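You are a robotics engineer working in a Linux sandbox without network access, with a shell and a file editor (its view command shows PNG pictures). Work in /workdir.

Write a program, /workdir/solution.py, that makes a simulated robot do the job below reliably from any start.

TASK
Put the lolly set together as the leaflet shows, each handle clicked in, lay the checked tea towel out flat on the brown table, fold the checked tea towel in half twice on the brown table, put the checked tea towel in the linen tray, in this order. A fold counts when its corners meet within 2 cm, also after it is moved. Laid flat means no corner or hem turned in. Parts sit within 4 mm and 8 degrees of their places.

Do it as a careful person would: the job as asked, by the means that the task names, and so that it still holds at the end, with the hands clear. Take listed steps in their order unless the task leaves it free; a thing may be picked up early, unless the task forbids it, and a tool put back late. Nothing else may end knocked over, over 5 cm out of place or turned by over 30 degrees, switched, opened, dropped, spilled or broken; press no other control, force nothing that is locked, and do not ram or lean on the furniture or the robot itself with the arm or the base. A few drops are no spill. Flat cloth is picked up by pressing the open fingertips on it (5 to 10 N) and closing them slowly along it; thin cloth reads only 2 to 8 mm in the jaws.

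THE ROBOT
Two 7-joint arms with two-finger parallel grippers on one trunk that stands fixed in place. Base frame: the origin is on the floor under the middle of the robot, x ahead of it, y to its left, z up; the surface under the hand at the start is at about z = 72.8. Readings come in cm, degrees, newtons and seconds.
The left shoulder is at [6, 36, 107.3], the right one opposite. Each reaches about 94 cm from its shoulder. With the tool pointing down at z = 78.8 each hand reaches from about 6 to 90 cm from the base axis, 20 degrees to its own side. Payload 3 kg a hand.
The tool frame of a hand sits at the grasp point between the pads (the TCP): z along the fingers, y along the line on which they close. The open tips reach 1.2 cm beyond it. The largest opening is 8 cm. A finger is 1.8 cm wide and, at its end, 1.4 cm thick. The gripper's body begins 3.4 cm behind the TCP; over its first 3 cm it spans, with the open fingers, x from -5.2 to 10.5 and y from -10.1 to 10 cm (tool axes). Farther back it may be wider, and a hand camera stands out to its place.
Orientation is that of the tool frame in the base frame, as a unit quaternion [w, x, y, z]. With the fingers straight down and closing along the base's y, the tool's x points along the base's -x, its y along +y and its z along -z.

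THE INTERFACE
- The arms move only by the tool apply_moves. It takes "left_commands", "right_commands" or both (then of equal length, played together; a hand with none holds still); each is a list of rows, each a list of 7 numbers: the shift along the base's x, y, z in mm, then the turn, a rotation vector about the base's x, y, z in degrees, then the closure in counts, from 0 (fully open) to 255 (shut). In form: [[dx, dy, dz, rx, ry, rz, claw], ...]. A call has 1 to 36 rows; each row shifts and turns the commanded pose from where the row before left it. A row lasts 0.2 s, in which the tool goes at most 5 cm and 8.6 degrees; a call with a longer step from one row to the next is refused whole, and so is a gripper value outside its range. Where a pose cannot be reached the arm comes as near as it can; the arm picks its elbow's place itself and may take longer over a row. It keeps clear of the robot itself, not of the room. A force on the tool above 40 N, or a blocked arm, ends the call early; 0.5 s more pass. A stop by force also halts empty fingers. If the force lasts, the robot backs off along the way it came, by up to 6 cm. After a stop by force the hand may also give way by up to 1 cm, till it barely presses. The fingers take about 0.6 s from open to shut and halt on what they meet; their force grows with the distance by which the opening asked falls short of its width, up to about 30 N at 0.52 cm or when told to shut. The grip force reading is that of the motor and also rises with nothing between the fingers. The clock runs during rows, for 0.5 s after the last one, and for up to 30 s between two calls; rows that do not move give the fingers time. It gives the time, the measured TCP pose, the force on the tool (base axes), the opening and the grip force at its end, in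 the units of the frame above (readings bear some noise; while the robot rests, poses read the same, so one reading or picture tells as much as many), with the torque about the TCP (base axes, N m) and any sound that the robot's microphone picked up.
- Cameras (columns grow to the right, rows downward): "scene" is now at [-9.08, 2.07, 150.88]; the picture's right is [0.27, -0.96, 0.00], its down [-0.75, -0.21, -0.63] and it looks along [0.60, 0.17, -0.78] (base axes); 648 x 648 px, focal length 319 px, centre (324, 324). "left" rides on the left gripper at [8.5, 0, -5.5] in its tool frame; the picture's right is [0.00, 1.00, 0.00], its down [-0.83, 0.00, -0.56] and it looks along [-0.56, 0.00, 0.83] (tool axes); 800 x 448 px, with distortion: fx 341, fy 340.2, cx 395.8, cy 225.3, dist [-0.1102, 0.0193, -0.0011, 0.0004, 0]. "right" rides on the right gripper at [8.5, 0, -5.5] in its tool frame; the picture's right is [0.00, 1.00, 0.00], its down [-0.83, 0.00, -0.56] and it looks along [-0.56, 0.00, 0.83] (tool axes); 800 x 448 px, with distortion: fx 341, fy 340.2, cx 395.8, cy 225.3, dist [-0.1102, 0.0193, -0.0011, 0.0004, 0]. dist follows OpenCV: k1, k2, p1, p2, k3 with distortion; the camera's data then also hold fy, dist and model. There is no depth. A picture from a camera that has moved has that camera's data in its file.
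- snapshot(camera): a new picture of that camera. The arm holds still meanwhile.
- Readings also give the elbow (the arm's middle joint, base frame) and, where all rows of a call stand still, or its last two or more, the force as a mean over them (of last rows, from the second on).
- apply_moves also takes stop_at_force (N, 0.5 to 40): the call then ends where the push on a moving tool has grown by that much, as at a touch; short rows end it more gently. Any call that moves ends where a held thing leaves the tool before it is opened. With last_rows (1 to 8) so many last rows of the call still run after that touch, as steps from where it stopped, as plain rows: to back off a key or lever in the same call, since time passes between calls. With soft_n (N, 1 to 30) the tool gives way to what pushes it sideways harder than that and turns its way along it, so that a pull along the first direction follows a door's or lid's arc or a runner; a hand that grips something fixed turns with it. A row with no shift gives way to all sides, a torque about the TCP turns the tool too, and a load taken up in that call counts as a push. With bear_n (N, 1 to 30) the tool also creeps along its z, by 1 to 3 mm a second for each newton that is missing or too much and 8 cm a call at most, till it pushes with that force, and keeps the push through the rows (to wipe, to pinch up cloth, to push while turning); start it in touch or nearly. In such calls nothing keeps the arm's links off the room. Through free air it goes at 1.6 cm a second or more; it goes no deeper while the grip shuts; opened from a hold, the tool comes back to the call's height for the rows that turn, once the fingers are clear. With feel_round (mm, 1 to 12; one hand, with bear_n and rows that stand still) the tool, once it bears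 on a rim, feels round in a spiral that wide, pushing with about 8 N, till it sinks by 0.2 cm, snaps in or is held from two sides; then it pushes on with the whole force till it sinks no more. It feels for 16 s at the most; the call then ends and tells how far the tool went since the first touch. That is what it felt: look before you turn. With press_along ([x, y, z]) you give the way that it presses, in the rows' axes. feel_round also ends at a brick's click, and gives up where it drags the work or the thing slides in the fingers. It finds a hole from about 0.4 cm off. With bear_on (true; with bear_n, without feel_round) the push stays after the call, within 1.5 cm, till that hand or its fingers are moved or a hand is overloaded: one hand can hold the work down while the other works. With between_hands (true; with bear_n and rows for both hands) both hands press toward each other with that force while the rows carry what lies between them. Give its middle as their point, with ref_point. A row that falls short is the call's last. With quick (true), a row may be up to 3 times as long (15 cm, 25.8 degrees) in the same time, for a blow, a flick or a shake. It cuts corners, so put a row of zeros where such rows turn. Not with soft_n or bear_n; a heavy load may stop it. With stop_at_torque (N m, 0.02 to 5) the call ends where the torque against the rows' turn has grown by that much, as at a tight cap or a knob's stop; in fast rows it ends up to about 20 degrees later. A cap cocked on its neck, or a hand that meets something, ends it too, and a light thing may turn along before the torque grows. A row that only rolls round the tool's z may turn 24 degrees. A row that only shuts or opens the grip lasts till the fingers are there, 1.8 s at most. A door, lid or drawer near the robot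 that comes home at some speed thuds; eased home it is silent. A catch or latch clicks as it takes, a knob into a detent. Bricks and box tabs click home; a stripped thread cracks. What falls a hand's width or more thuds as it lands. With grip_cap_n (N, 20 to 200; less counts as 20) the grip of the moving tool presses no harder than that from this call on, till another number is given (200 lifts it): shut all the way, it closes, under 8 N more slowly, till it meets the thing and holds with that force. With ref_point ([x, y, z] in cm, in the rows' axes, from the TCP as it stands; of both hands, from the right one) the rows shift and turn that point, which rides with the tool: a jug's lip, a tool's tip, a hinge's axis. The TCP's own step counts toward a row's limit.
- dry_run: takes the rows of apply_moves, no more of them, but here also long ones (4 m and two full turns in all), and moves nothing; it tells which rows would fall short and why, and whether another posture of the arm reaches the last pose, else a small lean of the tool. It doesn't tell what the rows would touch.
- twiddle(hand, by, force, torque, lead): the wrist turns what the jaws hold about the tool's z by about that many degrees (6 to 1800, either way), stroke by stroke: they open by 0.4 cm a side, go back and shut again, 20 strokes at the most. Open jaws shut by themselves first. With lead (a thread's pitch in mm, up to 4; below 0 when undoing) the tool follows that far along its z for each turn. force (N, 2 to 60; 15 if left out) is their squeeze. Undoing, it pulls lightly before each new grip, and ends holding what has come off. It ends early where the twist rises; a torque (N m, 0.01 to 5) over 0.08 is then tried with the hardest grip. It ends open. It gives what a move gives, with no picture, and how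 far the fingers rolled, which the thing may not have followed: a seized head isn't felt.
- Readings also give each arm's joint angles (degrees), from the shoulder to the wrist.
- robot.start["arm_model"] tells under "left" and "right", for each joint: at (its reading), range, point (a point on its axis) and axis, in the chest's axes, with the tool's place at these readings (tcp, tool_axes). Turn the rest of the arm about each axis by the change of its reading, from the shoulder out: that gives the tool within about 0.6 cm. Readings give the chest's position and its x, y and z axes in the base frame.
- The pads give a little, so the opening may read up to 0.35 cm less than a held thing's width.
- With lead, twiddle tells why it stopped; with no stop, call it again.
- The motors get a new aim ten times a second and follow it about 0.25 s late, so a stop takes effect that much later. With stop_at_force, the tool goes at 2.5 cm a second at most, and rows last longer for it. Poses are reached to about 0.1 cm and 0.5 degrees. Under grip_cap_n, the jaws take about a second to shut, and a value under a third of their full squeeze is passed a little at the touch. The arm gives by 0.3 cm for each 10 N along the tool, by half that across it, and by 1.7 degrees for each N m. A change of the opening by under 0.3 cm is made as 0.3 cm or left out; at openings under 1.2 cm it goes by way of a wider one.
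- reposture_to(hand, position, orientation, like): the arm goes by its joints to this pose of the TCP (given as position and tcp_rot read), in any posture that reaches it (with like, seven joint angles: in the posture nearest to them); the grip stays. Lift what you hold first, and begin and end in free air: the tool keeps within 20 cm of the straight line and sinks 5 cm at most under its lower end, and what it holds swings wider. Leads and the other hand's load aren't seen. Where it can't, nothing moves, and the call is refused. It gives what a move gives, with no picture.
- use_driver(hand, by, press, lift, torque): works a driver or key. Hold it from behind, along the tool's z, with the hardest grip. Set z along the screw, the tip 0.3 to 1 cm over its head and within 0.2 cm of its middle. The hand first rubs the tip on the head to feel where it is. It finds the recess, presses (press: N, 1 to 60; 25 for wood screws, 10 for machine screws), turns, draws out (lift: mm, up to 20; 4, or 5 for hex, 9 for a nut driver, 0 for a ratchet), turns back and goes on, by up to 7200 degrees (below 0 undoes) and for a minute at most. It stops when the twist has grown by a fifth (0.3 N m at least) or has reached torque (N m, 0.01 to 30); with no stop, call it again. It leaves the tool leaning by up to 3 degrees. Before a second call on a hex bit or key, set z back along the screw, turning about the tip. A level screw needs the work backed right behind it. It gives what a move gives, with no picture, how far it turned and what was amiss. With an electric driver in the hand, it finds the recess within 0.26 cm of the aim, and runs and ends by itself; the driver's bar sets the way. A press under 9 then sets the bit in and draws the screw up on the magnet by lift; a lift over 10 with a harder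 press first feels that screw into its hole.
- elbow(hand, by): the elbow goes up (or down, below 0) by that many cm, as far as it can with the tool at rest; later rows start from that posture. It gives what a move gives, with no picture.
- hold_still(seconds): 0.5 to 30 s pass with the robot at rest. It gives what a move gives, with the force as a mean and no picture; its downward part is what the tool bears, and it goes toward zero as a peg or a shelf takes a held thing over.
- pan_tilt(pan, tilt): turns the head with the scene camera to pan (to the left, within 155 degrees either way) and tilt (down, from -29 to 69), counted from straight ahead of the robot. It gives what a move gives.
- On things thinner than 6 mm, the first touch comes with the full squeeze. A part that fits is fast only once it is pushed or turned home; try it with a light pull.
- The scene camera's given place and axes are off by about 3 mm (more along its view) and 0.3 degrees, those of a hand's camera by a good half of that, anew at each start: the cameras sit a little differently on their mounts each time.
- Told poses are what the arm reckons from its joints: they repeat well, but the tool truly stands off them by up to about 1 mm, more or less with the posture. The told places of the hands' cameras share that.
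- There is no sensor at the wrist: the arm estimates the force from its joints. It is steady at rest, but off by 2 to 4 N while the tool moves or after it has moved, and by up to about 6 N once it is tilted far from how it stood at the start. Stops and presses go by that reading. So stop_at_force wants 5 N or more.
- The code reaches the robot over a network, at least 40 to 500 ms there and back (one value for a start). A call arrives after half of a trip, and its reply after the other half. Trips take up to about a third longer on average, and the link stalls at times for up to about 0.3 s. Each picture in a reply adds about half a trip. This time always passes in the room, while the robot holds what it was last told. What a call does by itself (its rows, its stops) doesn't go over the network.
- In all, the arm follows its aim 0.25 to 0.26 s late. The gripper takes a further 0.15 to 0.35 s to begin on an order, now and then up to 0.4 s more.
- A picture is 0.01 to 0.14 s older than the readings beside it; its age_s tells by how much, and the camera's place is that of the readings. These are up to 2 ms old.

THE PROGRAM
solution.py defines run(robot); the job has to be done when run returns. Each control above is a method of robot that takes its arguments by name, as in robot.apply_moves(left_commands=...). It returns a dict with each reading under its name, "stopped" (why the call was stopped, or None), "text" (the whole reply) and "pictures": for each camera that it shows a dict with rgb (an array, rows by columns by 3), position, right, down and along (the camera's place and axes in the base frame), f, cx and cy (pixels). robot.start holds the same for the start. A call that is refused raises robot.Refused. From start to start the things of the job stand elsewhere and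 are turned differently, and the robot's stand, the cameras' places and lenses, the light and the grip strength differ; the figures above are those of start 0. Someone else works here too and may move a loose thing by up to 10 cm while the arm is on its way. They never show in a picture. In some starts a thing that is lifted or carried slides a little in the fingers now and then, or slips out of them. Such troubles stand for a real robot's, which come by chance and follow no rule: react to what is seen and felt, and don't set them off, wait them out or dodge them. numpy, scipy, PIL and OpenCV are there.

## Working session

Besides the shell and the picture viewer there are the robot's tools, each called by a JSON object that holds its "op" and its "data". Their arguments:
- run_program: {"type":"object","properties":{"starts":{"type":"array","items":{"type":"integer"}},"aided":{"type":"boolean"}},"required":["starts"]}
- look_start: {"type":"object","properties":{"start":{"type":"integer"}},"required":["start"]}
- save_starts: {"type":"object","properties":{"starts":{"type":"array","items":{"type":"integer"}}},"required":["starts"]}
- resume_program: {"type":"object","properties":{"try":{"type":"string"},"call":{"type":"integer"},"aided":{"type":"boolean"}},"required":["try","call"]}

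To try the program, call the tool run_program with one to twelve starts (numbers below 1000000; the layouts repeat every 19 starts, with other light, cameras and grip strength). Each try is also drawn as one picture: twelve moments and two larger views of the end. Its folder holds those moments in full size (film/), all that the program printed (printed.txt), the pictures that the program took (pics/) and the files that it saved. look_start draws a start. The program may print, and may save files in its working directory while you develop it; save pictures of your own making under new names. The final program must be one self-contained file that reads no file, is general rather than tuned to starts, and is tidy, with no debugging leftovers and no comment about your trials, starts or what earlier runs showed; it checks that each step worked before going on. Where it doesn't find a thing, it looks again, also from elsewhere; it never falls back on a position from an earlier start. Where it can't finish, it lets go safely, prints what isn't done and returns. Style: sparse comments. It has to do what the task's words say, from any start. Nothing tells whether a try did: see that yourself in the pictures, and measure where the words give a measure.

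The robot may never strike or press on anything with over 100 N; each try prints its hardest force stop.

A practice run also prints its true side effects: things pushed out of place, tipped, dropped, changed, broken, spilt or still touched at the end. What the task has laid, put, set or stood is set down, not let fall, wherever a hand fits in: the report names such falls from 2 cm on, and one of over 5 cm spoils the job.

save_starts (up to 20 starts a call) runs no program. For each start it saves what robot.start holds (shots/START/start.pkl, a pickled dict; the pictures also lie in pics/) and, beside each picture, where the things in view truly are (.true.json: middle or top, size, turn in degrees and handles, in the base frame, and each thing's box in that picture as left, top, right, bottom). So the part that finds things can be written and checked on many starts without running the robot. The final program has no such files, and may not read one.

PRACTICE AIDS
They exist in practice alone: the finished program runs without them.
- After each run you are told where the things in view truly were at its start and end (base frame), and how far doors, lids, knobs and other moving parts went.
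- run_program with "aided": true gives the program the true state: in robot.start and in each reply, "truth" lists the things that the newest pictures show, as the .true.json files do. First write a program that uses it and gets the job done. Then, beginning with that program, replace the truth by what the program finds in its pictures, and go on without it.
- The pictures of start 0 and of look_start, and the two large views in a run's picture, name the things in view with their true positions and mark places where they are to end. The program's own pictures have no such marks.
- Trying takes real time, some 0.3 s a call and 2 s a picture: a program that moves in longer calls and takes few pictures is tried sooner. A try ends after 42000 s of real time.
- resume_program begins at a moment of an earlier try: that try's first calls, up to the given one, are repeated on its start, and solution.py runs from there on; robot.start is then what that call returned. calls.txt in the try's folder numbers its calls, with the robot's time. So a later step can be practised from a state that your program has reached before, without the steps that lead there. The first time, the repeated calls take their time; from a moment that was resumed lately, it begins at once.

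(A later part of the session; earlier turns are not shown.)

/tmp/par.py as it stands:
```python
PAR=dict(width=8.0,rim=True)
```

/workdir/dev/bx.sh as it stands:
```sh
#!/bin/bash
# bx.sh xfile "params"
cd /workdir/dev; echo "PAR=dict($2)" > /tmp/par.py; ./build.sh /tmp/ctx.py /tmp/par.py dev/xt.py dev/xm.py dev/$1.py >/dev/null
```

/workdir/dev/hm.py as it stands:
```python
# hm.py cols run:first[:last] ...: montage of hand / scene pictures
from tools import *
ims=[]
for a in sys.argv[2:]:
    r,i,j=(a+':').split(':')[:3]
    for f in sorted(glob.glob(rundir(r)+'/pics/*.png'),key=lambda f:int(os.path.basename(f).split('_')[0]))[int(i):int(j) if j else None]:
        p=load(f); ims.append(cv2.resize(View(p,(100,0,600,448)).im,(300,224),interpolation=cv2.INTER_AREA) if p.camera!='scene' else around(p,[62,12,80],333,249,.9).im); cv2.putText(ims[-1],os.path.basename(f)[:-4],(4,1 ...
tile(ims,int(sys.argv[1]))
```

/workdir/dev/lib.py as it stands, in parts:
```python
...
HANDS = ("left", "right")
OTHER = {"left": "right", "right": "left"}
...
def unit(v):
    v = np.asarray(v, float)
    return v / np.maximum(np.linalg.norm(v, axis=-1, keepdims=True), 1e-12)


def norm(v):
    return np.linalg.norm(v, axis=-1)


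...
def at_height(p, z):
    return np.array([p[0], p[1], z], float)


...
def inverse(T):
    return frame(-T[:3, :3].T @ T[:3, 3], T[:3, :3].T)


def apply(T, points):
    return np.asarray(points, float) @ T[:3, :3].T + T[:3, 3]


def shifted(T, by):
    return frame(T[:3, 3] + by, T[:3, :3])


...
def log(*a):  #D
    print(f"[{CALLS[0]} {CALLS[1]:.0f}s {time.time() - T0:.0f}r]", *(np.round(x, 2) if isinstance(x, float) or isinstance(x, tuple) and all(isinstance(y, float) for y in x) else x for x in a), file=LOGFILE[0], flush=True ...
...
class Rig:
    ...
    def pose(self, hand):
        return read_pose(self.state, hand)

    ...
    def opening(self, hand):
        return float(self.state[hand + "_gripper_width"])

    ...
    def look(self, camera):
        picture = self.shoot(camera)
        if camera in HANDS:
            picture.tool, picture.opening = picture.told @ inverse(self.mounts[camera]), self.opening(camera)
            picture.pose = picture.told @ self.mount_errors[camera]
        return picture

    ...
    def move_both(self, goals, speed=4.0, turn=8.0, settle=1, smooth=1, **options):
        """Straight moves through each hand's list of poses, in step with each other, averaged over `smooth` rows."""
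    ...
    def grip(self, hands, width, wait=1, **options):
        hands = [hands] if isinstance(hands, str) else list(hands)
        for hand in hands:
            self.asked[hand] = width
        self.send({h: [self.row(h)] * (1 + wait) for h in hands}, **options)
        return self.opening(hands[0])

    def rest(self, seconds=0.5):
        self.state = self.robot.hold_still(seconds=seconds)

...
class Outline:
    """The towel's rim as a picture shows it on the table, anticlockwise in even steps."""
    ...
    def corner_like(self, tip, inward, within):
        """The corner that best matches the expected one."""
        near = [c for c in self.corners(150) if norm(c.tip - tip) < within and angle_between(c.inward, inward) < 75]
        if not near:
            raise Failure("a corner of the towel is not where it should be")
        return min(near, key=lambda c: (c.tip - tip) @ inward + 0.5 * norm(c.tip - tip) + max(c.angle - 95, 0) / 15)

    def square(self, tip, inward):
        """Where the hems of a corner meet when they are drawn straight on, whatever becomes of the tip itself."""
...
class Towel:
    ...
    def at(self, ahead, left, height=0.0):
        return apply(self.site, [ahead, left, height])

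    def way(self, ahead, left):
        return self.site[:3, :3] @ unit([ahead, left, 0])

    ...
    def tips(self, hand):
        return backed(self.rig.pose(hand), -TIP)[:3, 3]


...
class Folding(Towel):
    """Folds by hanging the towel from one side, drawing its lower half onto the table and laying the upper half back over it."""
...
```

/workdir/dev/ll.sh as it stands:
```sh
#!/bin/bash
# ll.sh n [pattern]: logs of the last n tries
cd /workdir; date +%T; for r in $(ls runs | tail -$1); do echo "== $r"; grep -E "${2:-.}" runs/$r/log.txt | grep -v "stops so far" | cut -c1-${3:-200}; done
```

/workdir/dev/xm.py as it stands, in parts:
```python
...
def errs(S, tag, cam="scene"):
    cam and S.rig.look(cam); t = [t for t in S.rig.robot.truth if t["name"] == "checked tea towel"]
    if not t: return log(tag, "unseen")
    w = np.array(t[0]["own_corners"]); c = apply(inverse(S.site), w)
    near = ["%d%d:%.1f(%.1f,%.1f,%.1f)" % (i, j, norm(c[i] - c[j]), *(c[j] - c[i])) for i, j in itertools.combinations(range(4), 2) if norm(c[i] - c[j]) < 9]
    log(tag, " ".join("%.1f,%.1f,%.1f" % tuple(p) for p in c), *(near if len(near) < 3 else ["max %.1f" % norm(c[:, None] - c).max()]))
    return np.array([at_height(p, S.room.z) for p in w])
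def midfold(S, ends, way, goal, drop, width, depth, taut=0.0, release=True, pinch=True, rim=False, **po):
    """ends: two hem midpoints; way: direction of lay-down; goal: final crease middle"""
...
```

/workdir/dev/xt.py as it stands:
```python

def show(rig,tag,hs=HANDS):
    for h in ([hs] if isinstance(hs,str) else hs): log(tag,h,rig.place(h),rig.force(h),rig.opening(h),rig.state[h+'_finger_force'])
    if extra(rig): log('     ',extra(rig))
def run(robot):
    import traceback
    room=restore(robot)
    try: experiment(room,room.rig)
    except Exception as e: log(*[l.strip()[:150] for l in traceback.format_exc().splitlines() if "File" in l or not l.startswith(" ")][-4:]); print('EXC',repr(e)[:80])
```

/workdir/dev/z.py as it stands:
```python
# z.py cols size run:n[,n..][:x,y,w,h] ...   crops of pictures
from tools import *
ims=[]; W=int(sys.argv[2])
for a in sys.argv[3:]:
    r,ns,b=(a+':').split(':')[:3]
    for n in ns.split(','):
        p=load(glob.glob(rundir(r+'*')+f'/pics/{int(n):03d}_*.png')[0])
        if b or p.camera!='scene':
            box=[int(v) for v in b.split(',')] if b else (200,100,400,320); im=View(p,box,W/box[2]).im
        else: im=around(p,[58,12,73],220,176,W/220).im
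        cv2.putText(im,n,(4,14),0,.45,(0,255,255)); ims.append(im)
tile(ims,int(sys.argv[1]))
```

```bash
cd /workdir; dev/ll.sh 1 "pinch|up|down|rele|SPI|rror|force"; cd dev; rm a.png; python3 hm.py 4 065_start13:4:99
```

```text
06:58:44
== 065_start13
[12 1066s 77r] pinch2 0.0 touch [0.13 0.32] lean [0, 0] [0.44, 1.4]
[13 1066s 78r] pinched 15.2,-10.3,0.1 -14.3,-10.4,-0.0 -14.8,-10.8,0.1 14.6,-10.7,0.2 03:0.7(-0.5,-0.4,0.1) 12:0.6(-0.5,-0.5,0.1)
[17 1075s 111r] up -24.7,-10.3,1.6 -27.6,-10.9,3.1 -27.8,-11.6,3.1 -24.6,-11.3,3.0 max 3.7
[17 1075s 111r]   force [ 3.1 -2.5  2.3] [-1.6  1.8  0.5] [0.44, 1.35] 17.5
[20 1082s 138r] down -11.3,-10.9,-0.0 -10.7,-11.2,0.2 -10.8,-11.7,0.3 -9.6,-12.0,-0.0 max 2.0
[24 1087s 151r] released -11.3,-10.6,-0.0 -10.5,-10.9,0.2 -10.7,-11.3,0.3 -9.6,-11.7,-0.0 max 2.0
```

View /workdir/dev/a.png

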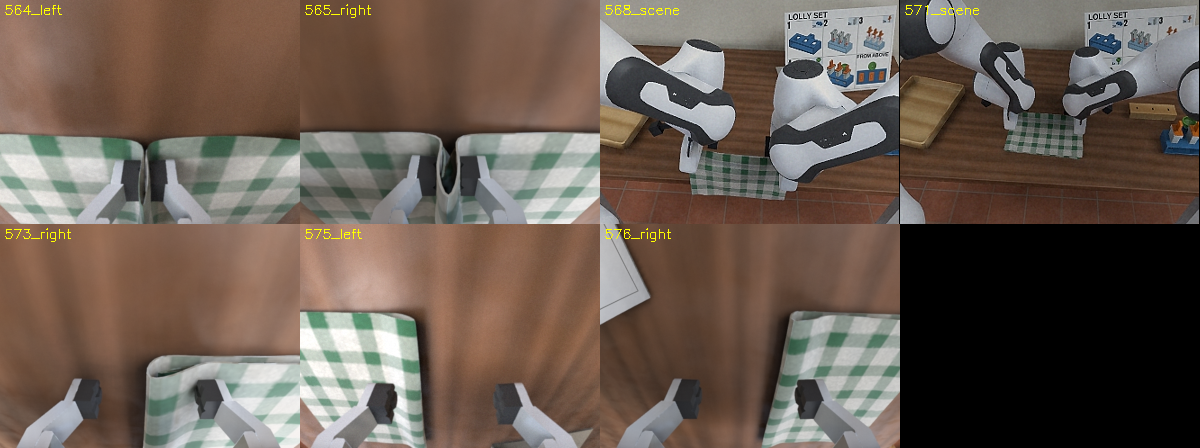

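```bash
cd /workdir; cat >> dev/xm.py <<'E'
def crease_ends(S, way):
    ends = {}
    for h in HANDS:
        across = unit(at_height(S.tips(OTHER[h]) - S.tips(h), 0)); o = Outline(S.room, S.rig.look(h), 0.6); inward = unit(across - way)
        ends[h] = o.square(o.corner_like(at_height(S.tips(h), S.room.z) - 3 * way - 1.5 * across, inward, 5).tip, inward)
    log("ends", *[apply(inverse(S.site), ends[h]) for h in HANDS])
    return ends
E
cat > dev/x12.py <<'E'
def experiment(room,rig):
    S=Folding(room); c=errs(S,'start'); f=S.way(1,0)
    for a,w in PAR['tries']:
        e=crease_ends(S,f); log('a',a,w)
        c=midfold(S,[e[h]+(w/2-a)*f for h in HANDS],f,S.at(4,1),17.5,width=w,depth=(1.6,1.6),rim=True)
        if norm(c[:,None]-c).max()>3.5: break
E
dev/bx.sh x12 "tries=[(2.6,5.0),(2.6,5.0),(3.4,6.0)]"
```

```text
(no output)
```

{"op": "resume_program", "data": {"try": "065_start13", "call": 515, "aided": true}}

```text
start 13: the program ran to its end; ended at 1135 s after 27 calls; force stops 0; side effects: none; picture: runs/066_start13/film.png
truly, at the start (base frame, cm): lolly stand middle [63.2, -24.7, 75.1], turned -84.0 degrees; filling funnel middle [46.2, -9.8, 75.7], turned -95.0 degrees; lolly mould middle [55.9, -9.8, 76.6], turned -90.0 degrees; lolly mould middle [51.9, -18.6, 76.6], turned -96.0 degrees; lolly mould middle [50.9, -37.4, 76.6], turned -78.0 degrees; lolly handle middle [54.1, 0.1, 74.6], turned 65.0 degrees; lolly handle middle [62.6, -42.0, 74.6], turned 114.0 degrees; lolly handle middle [68.7, -7.9, 74.6], turned 146.0 degrees; checked tea towel middle [65.1, 17.1, 75.1], its own corners [[56.9, 12.7, 73.1], [64.3, 4.2, 74.3], [75.3, 28.1, 73.1], [60.7, 28.8, 73.2]], 25% lying open; brown table top [74.2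, 15.3, 73.0], turned -84.0 degrees; tray top [60.6, 60.0, 73.6], turned -95.0 degrees; drying block middle [75.0, -23.3, 74.5], turned -84.0 degrees; lolly set leaflet middle [95.6, -16.6, 86.2], turned -72.0 degrees
truly, at the end (base frame, cm): lolly stand middle [62.9, -34.7, 75.1], turned -84.0 degrees; lolly mould middle [62.0, -40.4, 77.4], turned -84.0 degrees; lolly mould middle [60.6, -29.2, 77.4], turned -84.0 degrees; lolly mould middle [61.3, -34.8, 77.4], turned -84.0 degrees; lolly handle middle [60.6, -29.2, 80.3], turned 96.0 degrees; lolly handle middle [62.0, -40.4, 80.3], turned 96.0 degrees; lolly handle middle [61.3, -34.8, 80.3], turned 96.0 degrees; checked tea towel middle [53.8, 16.9, 73.8], its own corners [[37.3, 17.5, 74.7], [36.9, 22.4, 73.3], [49.7, -0.5, 73.2], [49.6, -0.3, 73.1]], 34% lying open; brown table top [74.2, 15.3, 73.0], turned -84.0 degrees; tray top [60.6, 60.0, 73.6], turned -95.0 degrees; drying block middle [74.9, -23.9, 74.5], turned -84.0 degrees; lolly set leaflet middle [95.6, -16.6, 86.2], turned -72.0 degrees; linen tray middle [60.6, 60.0, 74.7], turned -95.0 degrees
```

```bash
cd /workdir; dev/ll.sh 1 "ends|pinch|up|down|rele|SPI|rror|ail"; cd dev; rm a.png; python3 hm.py 9 066_start13:4:99
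```

```text
07:05:26
== 066_start13
[6 1089s 143r] ends [ 8.01 14.48  0.  ] [  6.99 -12.11   0.  ]
[14 1112s 209r] pinch2 0.0 touch [0.28 0.55] lean [0, 0] [0.36, 0.29]
[15 1112s 210r] pinched -10.1,-10.1,-0.0 -9.4,-10.5,0.1 -9.0,-11.1,0.4 -8.4,-11.3,-0.0 max 2.1
[19 1122s 248r] up -17.9,3.1,-0.0 -18.9,2.2,-0.0 -25.8,-11.3,3.0 -25.6,-10.7,2.6 01:1.3(-1.0,-0.9,0.0) 23:0.7(0.2,0.6,-0.4)
[22 1130s 278r] down -23.0,7.6,1.6 -22.9,12.5,0.2 -11.9,-11.6,0.1 -12.0,-11.5,-0.0 01:5.1(0.1,4.9,-1.4) 23:0.2(-0.1,0.1,-0.1)
[26 1134s 292r] released -21.8,8.0,1.6 -21.7,12.9,0.2 -11.4,-11.2,0.1 -11.5,-11.0,-0.0 01:5.1(0.1,4.9,-1.4) 23:0.2(-0.1,0.2,-0.1)
```

View /workdir/dev/a.png

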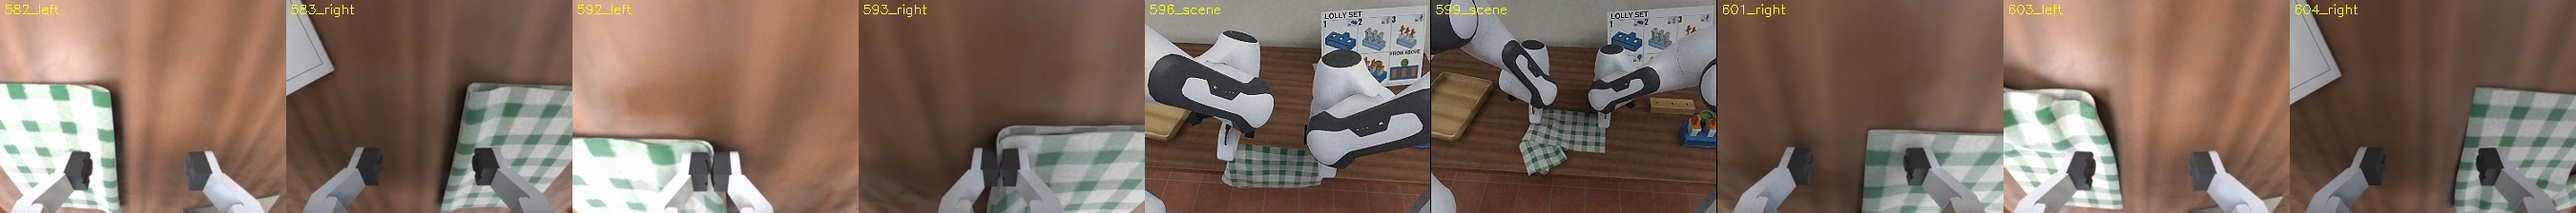

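```bash
cd /workdir; dev/bx.sh x12 "tries=[(4.6,7.0),(4.6,7.0),(4.6,7.0)]"
```

```text
(no output)
```

{"op": "resume_program", "data": {"try": "065_start13", "call": 515, "aided": true}}

```text
start 13: the program ran to its end; ended at 1136 s after 27 calls; force stops 0; side effects: none; picture: runs/067_start13/film.png
truly, at the start (base frame, cm): lolly stand middle [63.2, -24.7, 75.1], turned -84.0 degrees; filling funnel middle [46.2, -9.8, 75.7], turned -95.0 degrees; lolly mould middle [55.9, -9.8, 76.6], turned -90.0 degrees; lolly mould middle [51.9, -18.6, 76.6], turned -96.0 degrees; lolly mould middle [50.9, -37.4, 76.6], turned -78.0 degrees; lolly handle middle [54.1, 0.1, 74.6], turned 65.0 degrees; lolly handle middle [62.6, -42.0, 74.6], turned 114.0 degrees; lolly handle middle [68.7, -7.9, 74.6], turned 146.0 degrees; checked tea towel middle [65.1, 17.1, 75.1], its own corners [[56.9, 12.7, 73.1], [64.3, 4.2, 74.3], [75.3, 28.1, 73.1], [60.7, 28.8, 73.2]], 25% lying open; brown table top [74.2, 15.3, 73.0], turned -84.0 degrees; tray top [60.6, 60.0, 73.6], turned -95.0 degrees; drying block middle [75.0, -23.3, 74.5], turned -84.0 degrees; lolly set leaflet middle [95.6, -16.6, 86.2], turned -72.0 degrees
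truly, at the end (base frame, cm): lolly stand middle [62.9, -34.7, 75.1], turned -84.0 degrees; lolly mould middle [62.0, -40.4, 77.4], turned -84.0 degrees; lolly mould middle [60.6, -29.2, 77.4], turned -84.0 degrees; lolly mould middle [61.3, -34.8, 77.4], turned -84.0 degrees; lolly handle middle [60.6, -29.2, 80.3], turned 96.0 degrees; lolly handle middle [62.0, -40.4, 80.3], turned 96.0 degrees; lolly handle middle [61.3, -34.8, 80.3], turned 96.0 degrees; checked tea towel middle [53.9, 16.0, 73.5], its own corners [[36.1, 19.5, 73.1], [36.2, 18.0, 73.5], [51.5, -1.0, 73.2], [49.2, -0.8, 73.1]], 35% lying open; brown table top [74.2, 15.3, 73.0], turned -84.0 degrees; tray top [60.6, 60.0, 73.6], turned -95.0 degrees; drying block middle [74.9, -23.9, 74.5], turned -84.0 degrees; lolly set leaflet middle [95.6, -16.6, 86.2], turned -72.0 degrees; linen tray middle [60.6, 60.0, 74.7], turned -95.0 degrees
```

```bash
cd /workdir; dev/ll.sh 1 "ends|pinch|up|down|rele|SPI|rror|ail"; cd dev; rm a.png; python3 hm.py 6 067_start13:6:24
```

```text
07:08:58
== 067_start13
[6 1089s 5r] ends [ 8.07 14.12  0.  ] [  6.99 -12.12   0.  ]
[14 1113s 81r] pinch2 0.0 touch [0.26 0.51] lean [0, 0] [0.42, 0.34]
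[15 1113s 82r] pinched -10.2,-10.0,-0.0 -9.6,-10.3,0.3 -8.4,-10.9,0.7 -8.6,-11.2,-0.0 max 2.1
[19 1123s 118r] up -17.6,-1.4,-0.0 -18.8,-1.1,-0.0 -26.3,-11.0,3.7 -25.3,-9.5,1.2 01:1.2(-1.2,0.3,0.0) 23:3.1(1.1,1.5,-2.5)
[22 1131s 143r] down -22.9,10.4,-0.0 -22.9,8.9,0.5 -10.0,-11.6,0.1 -12.2,-11.2,-0.0 01:1.6(-0.1,-1.5,0.5) 23:2.2(-2.2,0.4,-0.1)
[26 1136s 156r] released -22.8,10.1,-0.0 -22.9,8.6,0.4 -9.6,-11.9,0.1 -11.9,-11.4,-0.0 01:1.6(-0.1,-1.5,0.4) 23:2.3(-2.3,0.4,-0.1)
```

View /workdir/dev/a.png

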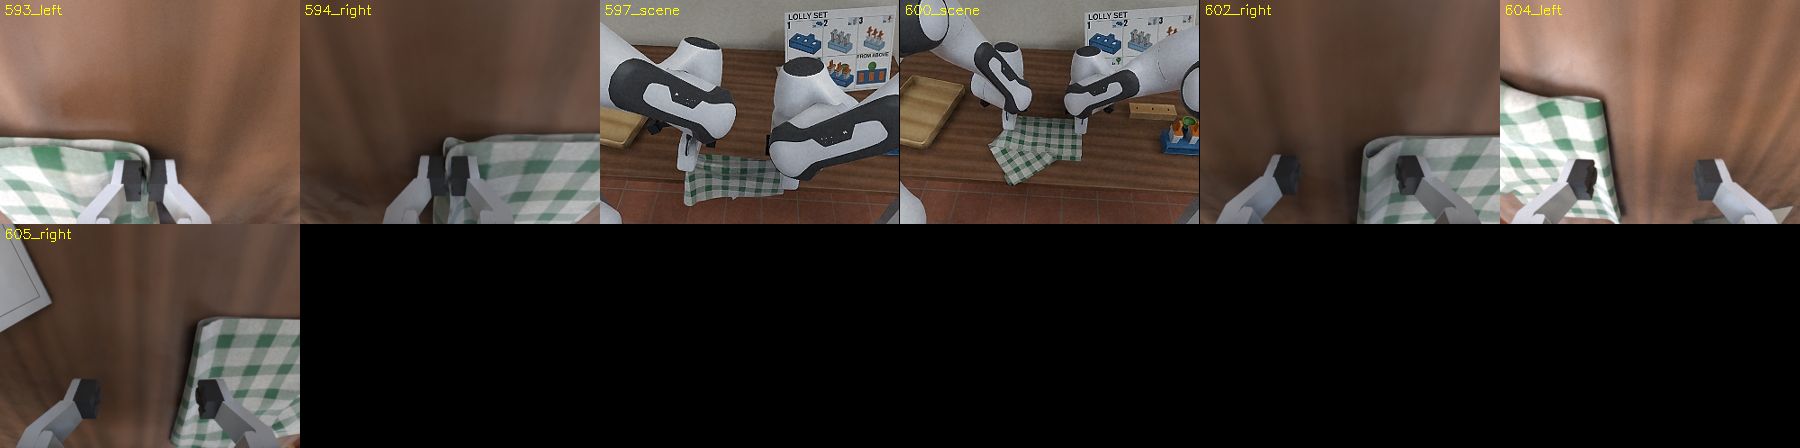

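```bash
cd /workdir/dev; cat m18.py; echo ----; cat xe.py; echo ---; sed -n 1,60p fake.py; cat par.sh; grep -h "" ../runs/05[2345]_*/log.txt | cut -c1-150 | head -30
```

```text
from tools import *
import json
f=glob.glob(rundir('056*')+'/pics/528_*.png')[0]; p=load(f); im=np.ascontiguousarray(p.rgb[...,::-1])
c=np.array([[75.3, 39.8, 73.1], [40.1, 35.9, 73.1], [44.8, -15.0, 74.1], [79.1, -11.8, 73.3]]); v=c[1]+c[3]-c[0]; v[2]=73.1; print(v,p.eye)
for q in (c[1],c[3]):
    for s in range(0,20,2): cv2.circle(im,tuple(map(int,p.project(v+s*unit(q-v)))),2,(0,0,255),-1)
cv2.imwrite('a.png',im)
----

class Edge(Towel):
    def rim(self, ahead, left, height=0.0, pitch=0.0):
        return self.table_front @ frame((ahead, left, height), rot(Y, pitch))

    @property
    def table_front(self):
        return self.room.table.pose

    def slide(self, presses, way):
        """Presses the fingertips on the towel and takes it along through a list of poses, the first being where it lies."""
        room, rig = self.room, self.rig
        room.travel({h: shifted(tool, 5 * Z) for h, tool in presses.items()})
        for hand, tool in presses.items():
            rig.move(hand, shifted(tool, 1.0 * Z), speed=0.5, settle=0, stop_at_force=7)
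            rig.probe(hand, shifted(tool, -0.6 * Z), 0.16, 6)
            log("press", hand, rig.place(hand) - tool[:3, 3], rig.force(hand))
        stopped = rig.move_both({h: [pose @ inverse(way[0]) @ rig.pose(h) for pose in way[1:]] for h in presses}, speed=1.0, turn=4.0, smooth=2, bear_n=4, press_along=[0, 0, -1])
        log("slid", stopped, *[rig.force(h) for h in presses], extra(rig))
        room.go({h: shifted(rig.pose(h), 8 * Z) for h in presses}, speed=2.0)

    def hold(self, hand, half, phi=65, depth=1.6):
        return aim((depth, SIDE[hand] * (half - 1.8), 0), heading(-SIDE[hand] * phi), heading(-SIDE[hand] * (phi + 90)))

    def hem_move(self, *hems, **options):
        stopped = self.rig.move_both({h: [hem @ self.holds[h] for hem in hems] for h in HANDS}, **options)
        self.room.check(stopped, {h: hems[-1] @ self.holds[h] for h in HANDS})

    def feel_rim(self, left):
        room, rig = self.room, self.rig
        tools = {h: self.rim(-4, left + 13 * SIDE[h]) @ down((0, 0, -0.2)) for h in HANDS}
        rig.asked.update(left=1.5, right=1.5)
        room.travel({h: shifted(tool, 8 * Z) for h, tool in tools.items()})
        room.go(tools, speed=1.5)
        ahead = self.rim(0, 0)[:3, 0]
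        for hand, tool in tools.items():
            if not rig.probe(hand, shifted(tool, 6 * ahead), 0.25, 6):
                raise Failure("rim")
        spots = [at_height(rig.place(h), room.z) + 0.8 * ahead for h in HANDS]
        log("rim", apply(inverse(room.table.pose), spots))
        room.go(tools)
        room.go({h: shifted(tool, 8 * Z) for h, tool in tools.items()})
        R = rot(Z, bearing(spots[0] - spots[1]) - 90)
        room.table.pose = frame(spots[0] + R[:, 1] * ((room.table.pose[:3, 3] - spots[0]) @ R[:, 1]), R)
        log("table", room.table.pose[:3, 3], bearing(R[:, 0]))
---
from tools import *
import lib
class FakeRobot:
    class Refused(Exception): pass
    def __init__(s,st):
        s.start=pickle.load(open(f'/workdir/shots/{st}/start.pkl','rb')); s.arms={h:Arm(s.start,h) for h in HANDS}
        s.q={h:np.array(s.start[h+'_joint angles']) for h in HANDS}; s.T={h:read_pose(s.start,h) for h in HANDS}; s.w={h:8 for h in HANDS}; s.t=0; s.floor={h:0 for h in HANDS}; s.rep=0
    def snapshot(s,camera): return s.start
    def reply(s):
        r=dict(stopped=None,text='',clock=s.t); lib.CALLS[1]=s.t
        for h in HANDS:
            x,y,z,w=Rotation.from_matrix(s.T[h][:3,:3]).as_quat()
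            r.update({h+'_position':s.T[h][:3,3],h+'_tcp_rot':[w,x,y,z],h+'_gripper_width':max(s.w[h],s.floor[h]),h+'_wrist_force':[0,0,0],h+'_finger_force':20,h+'_joint angles':s.q[h]})
        return r
    def apply_moves(s,**k):
        for h in HANDS:
            for r in k.get(h+'_commands',[]):
                n=len(k[h+'_commands'])
                s.T[h]=frame(s.T[h][:3,3]+np.array(r[:3])/10,cv2.Rodrigues(np.radians(r[3:6]))[0]@s.T[h][:3,:3]); s.w[h]=8*(1-r[6]/255)
                q,sl=s.arms[h].solve(s.T[h],s.q[h],rounds=8); s.q[h]=q[0]
        s.t+=.2*n+.8; return s.reply()
    def reposture_to(s,hand,position,orientation,like):
        s.q[hand]=np.array(like); s.t+=3; s.rep+=1; return s.reply()
    def hold_still(s,seconds): return s.reply()
def fake_room(st):
    rig=Rig(FakeRobot(st)); room=load_room(f'01[45]_start{st}',rig); room.park(); return room
#!/bin/bash
export OMP_NUM_THREADS=1; cd /workdir/dev
timeout 550 python3 $1 0 1 2 3 4 5 6 7 8 9 > /tmp/o1 2>&1 &
timeout 550 python3 $1 10 11 12 13 14 15 16 17 18 > /tmp/o2 2>&1; wait; cat /tmp/o1 /tmp/o2 | cut -c1-260
[5 878s 4r] start 37.6,23.7,-0.0 3.0,22.8,-0.0 1.6,-27.5,-0.0 37.2,-27.9,0.3 0.99 tcp
[7 881s 6r] [ 2.98 22.49  0.  ]
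[9 885s 9r] [  1.71 -27.23   0.  ]
[9 885s 9r] 24.87 -2.37
[13 894s 17r] press left [ 0.04 -0.02  0.01] [ 2.9 -0.7  1.4]
[16 900s 28r] press right [-0.    0.04  0.12] [-0.6  0.2  2.3]
[17 902s 32r] slid None [ 2.7 -1.8  2.9] [1.4 1.5 3.2] stops so far: 1, the hardest at 40 N
[19 904s 35r] slid 31.4,24.5,-0.0 -3.5,23.3,-0.9 -2.8,-27.5,-1.3 32.3,-27.2,0.2 0.98 tcp
[21 910s 38r]   elbow right [ 0.47 11.93  2.3 ] [-0.07  5.5   0.57] [0.07 0.33]
[22 912s 39r] File "solution.py", line 2365, in experiment File "solution.py", line 1134, in go File "solution.py", line 1138, in check <run_path>.Fai
[5 878s 4r] File "solution.py", line 2368, in experiment File "solution.py", line 2354, in feel_rim File "solution.py", line 1103, in travel <run_path
[11 892s 11r] rim [[ -1.94   0.24   0.  ]
 [ -1.74 -25.72   0.  ]]
[13 894s 13r] table [38.21 12.55 73.14] 6.44
[13 894s 13r] start 39.7,23.5,-0.0 5.1,22.7,-0.0 3.3,-27.5,-0.0 38.9,-28.2,0.3 0.99 tcp
[15 896s 15r] [ 4.99 22.5   0.  ]
[17 899s 17r] [  3.38 -27.25   0.  ]
[17 899s 17r] 25.29 -2.38
[21 908s 24r] press left [0.05 0.03 0.02] [ 2.  -0.2  1.5]
[24 913s 36r] press right [0.07 0.04 0.12] [-0.4 -0.9  2. ]
[25 916s 43r] slid None [2.2 1.  4.2] [-0.1  0.7  4. ] stops so far: 1, the hardest at 40 N
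[27 918s 47r] slid 31.4,24.5,-0.0 -0.7,23.1,-3.4 -0.3,-27.7,-3.3 32.1,-27.2,0.2 0.92 tcp
[27 918s 47r] File "solution.py", line 2320, in run File "solution.py", line 2385, in experiment File "solution.py", line 1103, in travel <run_path>.F
[6 1005s 6r] start -13.6,-17.3,0.1 -11.1,17.9,0.8 -9.5,18.0,0.7 -13.5,-15.8,0.3 0.51 tcp
[6 1005s 6r] [[ 11.29 -18.33   0.  ]
 [ 15.2   17.21   0.  ]]
[14 1021s 27r] pressed 0.27 -13.6,-17.3,0.1 -11.1,17.9,0.8 -9.5,18.0,0.7 -13.5,-15.8,0.3 0.51 tcp
[20 1030s 44r] pressed 0.24 -13.6,-17.3,0.1 -11.1,17.9,0.8 -9.5,18.0,0.7 -13.5,-15.8,0.3 0.51 tcp
[20 1030s 44r] File "solution.py", line 2320, in run File "solution.py", line 2331, in experiment File "solution.py", line 1103, in travel <run_path>.
```

```bash
cd /workdir/dev; cat m16.py | head -30; cat m15.py; grep -n "def load_room" -A22 tools.py; grep -n "def restore" -A14 ctx.py; grep -n "LONG\|SHORT\|CORNERS\|TRAY" ../src/12_models.py
```

```text
from fake import *
lib.LOGFILE[0]=open('/dev/null','w')
tiles=[]
for st in range(19):
    rig=Rig(FakeRobot(st)); room=load_room(f'01[45]_start{st}',rig); room.loose=[]
    S=Towel(room); im=np.full((260,360,3),255,np.uint8)
    px=lambda p: np.column_stack([180-2*p[:,1],255-2*p[:,0]]).round().astype(np.int32)
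    def poly(t,c):
        if t is not None: cv2.polylines(im,[cv2.convexHull(px(apply(t.pose,t.shape.corners)))],True,c,1,cv2.LINE_AA)
    poly(room.table,(0,0,0)); poly(room.tray,(0,140,255)); poly(room.leaflet,(150,150,150)); poly(room.block,(0,80,120)); poly(room.stand,(255,0,0)); poly(Thing(SHEET,S.site),(0,160,0))
    for h,c in (('left',(255,0,255)),('right',(0,0,255))): cv2.circle(im,tuple(map(int,px(rig.arms[h].shoulder[None])[0])),2*82,c,1)
    cv2.putText(im,str(st),(5,20),0,0.7,(0,0,0),2); tiles.append(im)
tiles.append(tiles[0]*0)
cv2.imwrite('a.png',np.vstack([np.hstack(tiles[i:i+5]) for i in range(0,20,5)]))
from fake import *
lib.LOGFILE[0]=open('/dev/null','w')
lib.tell=lib.true=lambda *a:None
class O:
    def __init__(s,*a): pass
    def corner_like(s,tip,inward,w): return Corner(tip,inward,90)
    def span(s,c,d): return c.tip+d*c.inward,5
lib.Outline=O
Rig.probe=lambda *a:True
for st in map(int,sys.argv[1:]):
    room=fake_room(st); room.loose=[]; room.stand=None; rig=room.rig; rig.robot.floor={h:.2 for h in HANDS}
    S=Folding(room); out=[]
    ease=room.ease
    def e2(hand,w,j,*a):
        p,q=ease(hand,w,j,*a); d=gap(p,w)[1]
        if d>1: out.append(f'{hand[0]}{d:.0f}')
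        return p,q
    room.ease=e2; pinch=S.pinch; carry=S.carry
    def p2(h,*a):
        pinch(h,*a); out.append(f'P{h[0]}{S.held[h]:.0f}/{angle_between(rig.pose(h)[:3,2],-Z):.0f}/{room.room_between({x:rig.joints(x) for x in HANDS}):.0f}')
    def c2(*a,**k):
        carry(*a,**k); out.append(f'<{room.room_between({x:rig.joints(x) for x in HANDS}):.0f}>')
    S.pinch=p2; S.carry=c2
    try:
        sh=S.fold(S.site,SHORT,LONG); room.park(); out.append('|| ')
        S.fold(sh,LONG/2,SHORT)
    except Failure as e: out.append('FAIL '+str(e))
    print(st,S.site[:2,3].round(),' '.join(out))
55:def load_room(r,rig=None,which=-1):
56-    f=sorted(glob.glob(rundir(r)+'/room*.pkl'),key=lambda f:int(f.split('room')[-1][:-4]))[which]
57-    d=pickle.load(open(f,'rb')); room=Room(rig); t=lambda x:None if x is None else Thing(SH[x[0]],x[1])
58-    for k in ("table","tray","leaflet","stand","block"): setattr(room,k,t(d[k]))
59-    room.loose=[t(x) for x in d['loose']]; room.seated={k:t(x) for k,x in d['seated'].items()}; room.heap=d['heap']; room.d=d
60-    return room
61-def run_pic(r,f,room,opening=1.5):
62-    if isinstance(f,int): f=glob.glob(rundir(r)+f'/pics/{f:03d}_*.png')[0]
63-    p=load(f); p.file=os.path.basename(f)
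64-    if p.camera!='scene':
65-        p.tool=p.told@inverse(room.d['mounts'][p.camera]); p.pose=p.told@room.d['errors'][p.camera]; p.opening=opening
66-    return p
67-def survey_pics(r,room):
68-    fs=sorted(glob.glob(rundir(r)+'/pics/*.png')); k=max(i for i,f in enumerate(fs) if 'scene' in f)
69-    return run_pic(r,fs[k],room),[run_pic(r,f,room) for f in fs[k+1:]]
70-class Top:
71-    def __init__(s,room,k=2.0,loose=False):
72-        s.k=k; s.im=np.full((int(115*k),int(170*k),3),255,'u1')
73-        for t,c in [(room.table,(190,210,230)),(room.tray,(60,170,220)),(room.leaflet,(150,150,150)),(room.stand,(220,120,30)),(room.block,(40,110,170))]+[(t,(0,0,255)) for t in room.loose if loose]:
74-            if t: cv2.fillConvexPoly(s.im,cv2.convexHull(s.px(apply(t.pose,t.shape.corners))),c)
75-        for y in (36,-36): cv2.circle(s.im,tuple(map(int,s.px([[6,y]])[0])),int(80*k),(0,160,0),1)
76-    def px(s,P): P=np.asarray(P,float); return np.round(np.stack([(90-P[:,1])*s.k,(125-P[:,0])*s.k],1)).astype('i4')
77-    def poly(s,P,c,closed=True): cv2.polylines(s.im,[s.px(P)],closed,c,1)
16:def restore(robot):
17-    def un(x):
18-        if isinstance(x,tuple) and len(x)==3 and x[0]=='nd': return np.array(x[2]).reshape(x[1])
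19-        if isinstance(x,dict): return {{k:un(v) for k,v in x.items()}}
20-        if isinstance(x,(list,tuple)): return type(x)(un(v) for v in x)
21-        return x
22-    robot=Spy(robot); a,b=(robot.snapshot(camera=c)["pictures"][c] for c in ("scene","left"))
23-    d=un(CTX[min(CTX,key=lambda k:norm(np.subtract(k,(a['f'],b['f'],b['cx']))))])
24-    rig=Rig.__new__(Rig); rig.robot=robot; rig.arms={{h:Arm(d['start'],h) for h in HANDS}}
25-    rig.mounts,rig.mount_errors=d['mounts'],d['errors']; rig.rest()
26-    rig.asked={{h:0.0 if rig.state[h+'_finger_force']>10 else rig.opening(h) for h in HANDS}}
27-    SH={{s.name:s for s in (MOULD,HANDLE,FUNNEL,STAND,BLOCK,TRAY,LEAFLET,TABLE)}}
28-    room=Room(rig); t=lambda x:None if x is None else Thing(SH[x[0]],x[1])
29-    for k in ("table","tray","leaflet","stand","block"): setattr(room,k,t(d[k]))
30-    room.loose=[t(x) for x in d['loose']]; room.seated={{k:t(x) for k,x in d['seated'].items()}}; room.heap=d['heap']; room.felt=True
20:TRAY = Shape("tray", "wood", [rounded(31.0, 23.0, 1.0, 0, 3.5)], grain=1.5)
21:TRAY_WALLS = Shape("tray", "wood", [box((s * 14.9, -11.5, 0), (s * 15.5, 11.5, 3.5)) for s in (-1, 1)]
25:LONG, SHORT = 52.0, 35.0
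26:DIAGONAL = float(np.hypot(LONG, SHORT))
27:CORNERS = np.array([(1, 1, 0), (1, -1, 0), (-1, -1, 0), (-1, 1, 0)]) * [SHORT / 2, LONG / 2, 0]
28:SHEET = Shape("towel", "cloth", [taper((0, SHORT, LONG), (2, SHORT, LONG))], grain=2.0)
30:TRAY_FLOOR = 0.6
```

```bash
cd /workdir/dev; rm a.png; OMP_NUM_THREADS=1 python3 m16.py
```

```text
(no output)
```

View /workdir/dev/a.png

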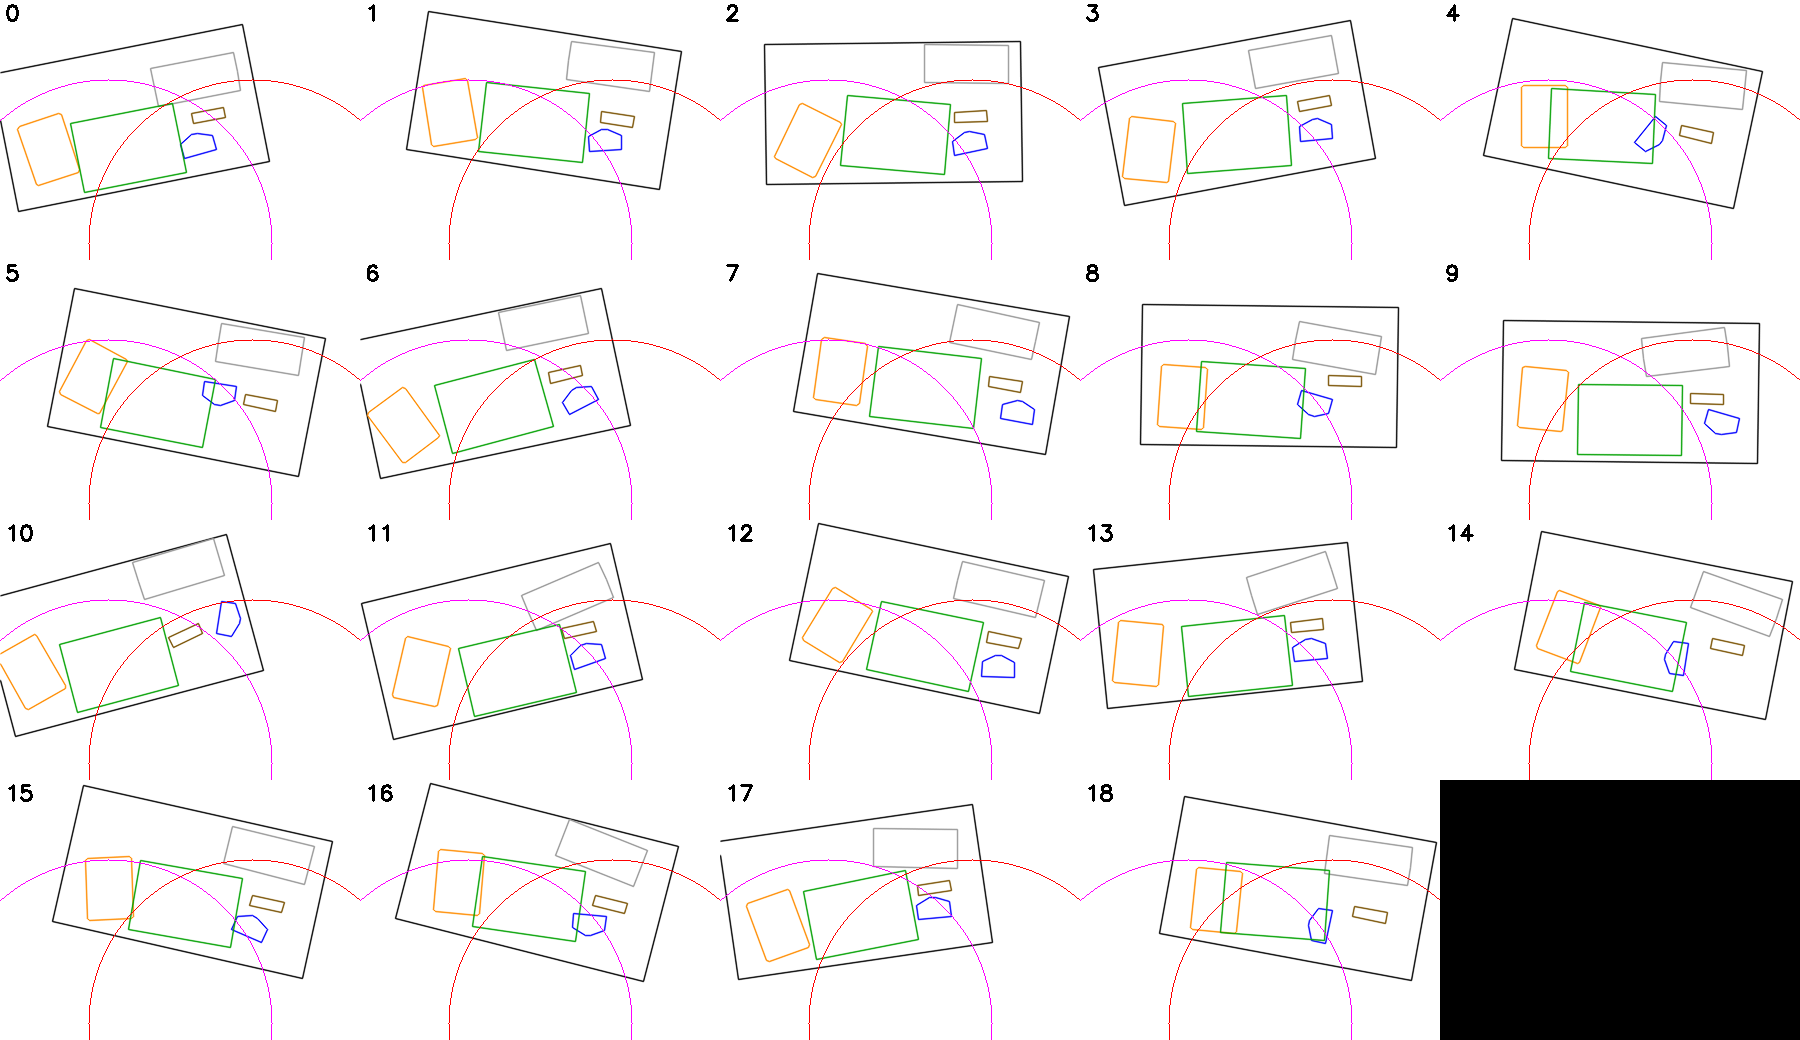

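```bash
cd /workdir; cat > dev/x13.py <<'E'
def experiment(room,rig):
    S=Folding(room); f=S.way(1,0); rig.asked.update(left=0.,right=0.); base={h:rig.pose(h) for h in HANDS}
    p0=apply(inverse(S.site),S.tips('right')); log(p0); L=14.0
    def mv(*stops,**k): rig.move_both({h:[shifted(base[h],(a-p0[0])*f+(z-p0[2])*Z) for a,z in stops] for h in HANDS},**k)
    for name,start,stops,k,loose in PAR['tests']:
        mv(start,speed=2.0,smooth=2); rig.rest(1.5); errs(S,'up')
        mv(*stops,**k); errs(S,name)
        if loose:
            rig.grip(HANDS,loose,wait=2); rig.rest(1.5); errs(S,f' loose {loose}','right'); rig.look('left'); rig.grip(HANDS,0.0,wait=3); log('  regrip',[rig.opening(h) for h in HANDS]); rig.look('right')
    mv((-12,19),speed=2.0); rig.rest(1.5); errs(S,'up')
E
dev/bx.sh x13 "tests=[('fast',(-14,18),[(1,2.5),(3,1)],dict(speed=4.8,smooth=1),0),('low',(-11,14.6),[(-6,13),(2,2.5),(4,1)],dict(speed=4.0,smooth=1),0),('mid',(-14,18),[(1,2.5),(3,1)],dict(speed=3.2,smooth=2),1.5),('mid',(-14,18),[(1,2.5),(3,0.7)],dict(speed=3.2,smooth=2),2.5)]"
```

```text
(no output)
```

{"op": "resume_program", "data": {"try": "062_start13", "call": 507, "aided": true}}

```text
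start 13: the program ran to its end; ended at 1138 s after 38 calls; force stops 0; side effects: du towel is still touched; picture: runs/068_start13/film.png
truly, at the start (base frame, cm): lolly stand middle [63.2, -24.7, 75.1], turned -84.0 degrees; filling funnel middle [46.2, -9.8, 75.7], turned -95.0 degrees; lolly mould middle [55.9, -9.8, 76.6], turned -90.0 degrees; lolly mould middle [51.9, -18.6, 76.6], turned -96.0 degrees; lolly mould middle [50.9, -37.4, 76.6], turned -78.0 degrees; lolly handle middle [54.1, 0.1, 74.6], turned 65.0 degrees; lolly handle middle [62.6, -42.0, 74.6], turned 114.0 degrees; lolly handle middle [68.7, -7.9, 74.6], turned 146.0 degrees; checked tea towel middle [65.1, 17.1, 75.1], its own corners [[56.9, 12.7, 73.1], [64.3, 4.2, 74.3], [75.3, 28.1, 73.1], [60.7, 28.8, 73.2]], 25% lying open; brown table top [74.2, 15.3, 73.0], turned -84.0 degrees; tray top [60.6, 60.0, 73.6], turned -95.0 degrees; drying block middle [75.0, -23.3, 74.5], turned -84.0 degrees; lolly set leaflet middle [95.6, -16.6, 86.2], turned -72.0 degrees
truly, at the end (base frame, cm): lolly stand middle [62.9, -34.7, 75.1], turned -84.0 degrees; filling funnel middle [66.6, -34.2, 77.3], turned -95.0 degrees; lolly mould middle [62.0, -40.4, 77.4], turned -84.0 degrees; lolly mould middle [60.6, -29.2, 77.4], turned -84.0 degrees; lolly mould middle [61.3, -34.8, 77.4], turned -84.0 degrees; lolly handle middle [60.6, -29.2, 80.3], turned 96.0 degrees; lolly handle middle [62.0, -40.4, 80.3], turned 96.0 degrees; lolly handle middle [61.3, -34.8, 80.3], turned 96.0 degrees; checked tea towel middle [47.8, 11.4, 85.9], its own corners [[48.9, -1.5, 76.8], [47.7, 0.2, 77.7], [47.6, -0.5, 77.5], [49.8, -1.2, 77.5]], 6% lying open; brown table top [74.2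, 15.3, 73.0], turned -84.0 degrees; tray top [60.6, 60.0, 73.6], turned -95.0 degrees; drying block middle [74.9, -23.9, 74.5], turned -84.0 degrees
```

{"op": "resume_program", "data": {"try": "065_start13", "call": 507, "aided": true}}

```text
start 13: the program ran to its end; ended at 1129 s after 38 calls; force stops 0; side effects: du towel is still touched; picture: runs/069_start13/film.png
truly, at the start (base frame, cm): lolly stand middle [63.2, -24.7, 75.1], turned -84.0 degrees; filling funnel middle [46.2, -9.8, 75.7], turned -95.0 degrees; lolly mould middle [55.9, -9.8, 76.6], turned -90.0 degrees; lolly mould middle [51.9, -18.6, 76.6], turned -96.0 degrees; lolly mould middle [50.9, -37.4, 76.6], turned -78.0 degrees; lolly handle middle [54.1, 0.1, 74.6], turned 65.0 degrees; lolly handle middle [62.6, -42.0, 74.6], turned 114.0 degrees; lolly handle middle [68.7, -7.9, 74.6], turned 146.0 degrees; checked tea towel middle [65.1, 17.1, 75.1], its own corners [[56.9, 12.7, 73.1], [64.3, 4.2, 74.3], [75.3, 28.1, 73.1], [60.7, 28.8, 73.2]], 25% lying open; brown table top [74.2, 15.3, 73.0], turned -84.0 degrees; tray top [60.6, 60.0, 73.6], turned -95.0 degrees; drying block middle [75.0, -23.3, 74.5], turned -84.0 degrees; lolly set leaflet middle [95.6, -16.6, 86.2], turned -72.0 degrees
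truly, at the end (base frame, cm): lolly stand middle [62.9, -34.7, 75.1], turned -84.0 degrees; filling funnel middle [66.6, -34.2, 77.3], turned -95.0 degrees; lolly mould middle [62.0, -40.4, 77.4], turned -84.0 degrees; lolly mould middle [60.6, -29.2, 77.4], turned -84.0 degrees; lolly mould middle [61.3, -34.8, 77.4], turned -84.0 degrees; lolly handle middle [60.6, -29.2, 80.3], turned 96.0 degrees; lolly handle middle [62.0, -40.4, 80.3], turned 96.0 degrees; lolly handle middle [61.3, -34.8, 80.3], turned 96.0 degrees; checked tea towel middle [47.6, 11.4, 86.0], its own corners [[48.5, -0.3, 76.3], [47.5, -0.5, 77.7], [47.4, -1.2, 77.6], [48.9, -0.8, 78.0]], 6% lying open; brown table top [74.2, 15.3, 73.0], turned -84.0 degrees; tray top [60.6, 60.0, 73.6], turned -95.0 degrees; drying block middle [74.9, -23.9, 74.5], turned -84.0 degrees; linen tray middle [60.6, 60.0, 74.7], turned -95.0 degrees
```

```bash
cd /workdir; dev/ll.sh 2 | sed 's/^\[[^]]*\] //'; cd dev; rm a.png; g(){ ls ../runs/$1_*/pics/ | grep -E "(left|right).png" | cut -d_ -f1 | sort -n | tail -6 | paste -sd,; }; python3 z.py 6 280 068:$(g 068):220,170,360,270 069:$(g 069):220,170,360,270
```

```text
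07:25:09
== 068_start13
[-16.67  -8.73  18.55]
up -12.2,-11.4,4.2 -14.8,-10.8,3.8 -14.9,-11.9,3.8 -12.1,-11.1,4.0 max 2.9
fast -8.2,-10.3,-0.0 -10.4,-11.3,-0.0 -11.3,-12.0,-0.0 -7.4,-9.9,-0.0 max 4.4
up -11.1,-11.2,0.7 -11.6,-10.9,0.6 -11.8,-12.0,0.4 -10.5,-11.0,0.7 max 1.6
low -7.1,-10.4,-0.0 -8.9,-11.5,-0.0 -10.3,-12.1,-0.0 -6.1,-9.6,-0.0 max 4.9
up -14.3,-11.2,3.9 -14.7,-10.7,4.0 -14.9,-11.9,3.7 -12.9,-11.1,4.0 max 2.2
mid -8.3,-11.2,-0.0 -9.2,-11.5,0.2 -10.8,-12.4,-0.0 -7.1,-11.0,-0.0 max 3.9
 loose 1.5 -8.5,-11.0,-0.0 -9.6,-11.4,-0.0 -11.3,-12.1,-0.0 -7.3,-10.9,-0.0 max 4.1
  regrip [0.34, 0.55]
up -14.0,-10.2,2.8 -14.6,-10.4,4.0 -15.1,-11.8,3.9 -13.4,-10.8,3.7 max 2.2
mid -9.8,-10.4,-0.0 -10.1,-10.7,0.1 -11.0,-11.9,-0.0 -7.7,-10.8,-0.0 max 3.4
 loose 2.5 -10.0,-10.1,-0.0 -10.5,-10.4,-0.0 -11.3,-11.5,-0.0 -7.9,-10.6,-0.0 max 3.5
  regrip [0.83, 0.52]
up -12.2,-12.1,3.7 -13.3,-10.3,4.6 -13.6,-11.0,4.4 -11.3,-11.9,4.4 max 2.5
== 069_start13
[-26.58 -10.26  17.51]
up -12.1,-10.3,2.0 -15.1,-10.8,3.5 -15.2,-11.6,3.5 -12.0,-11.2,3.4 max 3.7
fast -12.2,-10.5,-0.0 -11.7,-11.2,0.1 -11.8,-11.7,0.2 -10.5,-11.3,-0.0 max 1.9
up -12.3,-10.5,-0.0 -13.0,-10.9,0.4 -13.1,-11.6,0.2 -9.8,-11.3,-0.0 max 3.4
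low -11.5,-10.4,-0.0 -10.7,-11.1,0.1 -10.8,-11.7,0.2 -9.5,-11.2,-0.0 max 2.2
up -12.6,-10.5,1.9 -15.1,-11.0,3.7 -15.2,-11.6,3.5 -12.6,-11.4,3.4 max 3.3
mid -10.5,-11.3,-0.0 -10.7,-11.7,-0.0 -11.2,-12.0,0.1 -7.8,-11.9,-0.0 max 3.3
 loose 1.5 -10.5,-11.3,-0.0 -10.7,-11.7,-0.0 -11.3,-12.0,0.1 -7.8,-11.9,-0.0 max 3.4
  regrip [0.47, 1.38]
up -14.3,-10.7,2.5 -15.6,-11.1,3.8 -15.8,-11.7,3.7 -13.8,-11.3,3.8 max 2.1
mid -12.0,-10.8,-0.0 -11.4,-11.4,0.1 -11.5,-11.9,0.3 -9.0,-11.5,-0.0 max 3.1
 loose 2.5 -12.2,-10.7,-0.0 -11.6,-11.3,0.1 -11.6,-11.8,0.3 -9.1,-11.4,-0.0 max 3.2
  regrip [0.47, 1.27]
up -12.3,-10.8,3.2 -13.4,-11.0,4.5 -13.5,-11.7,4.5 -12.0,-11.4,4.8 max 2.0
```

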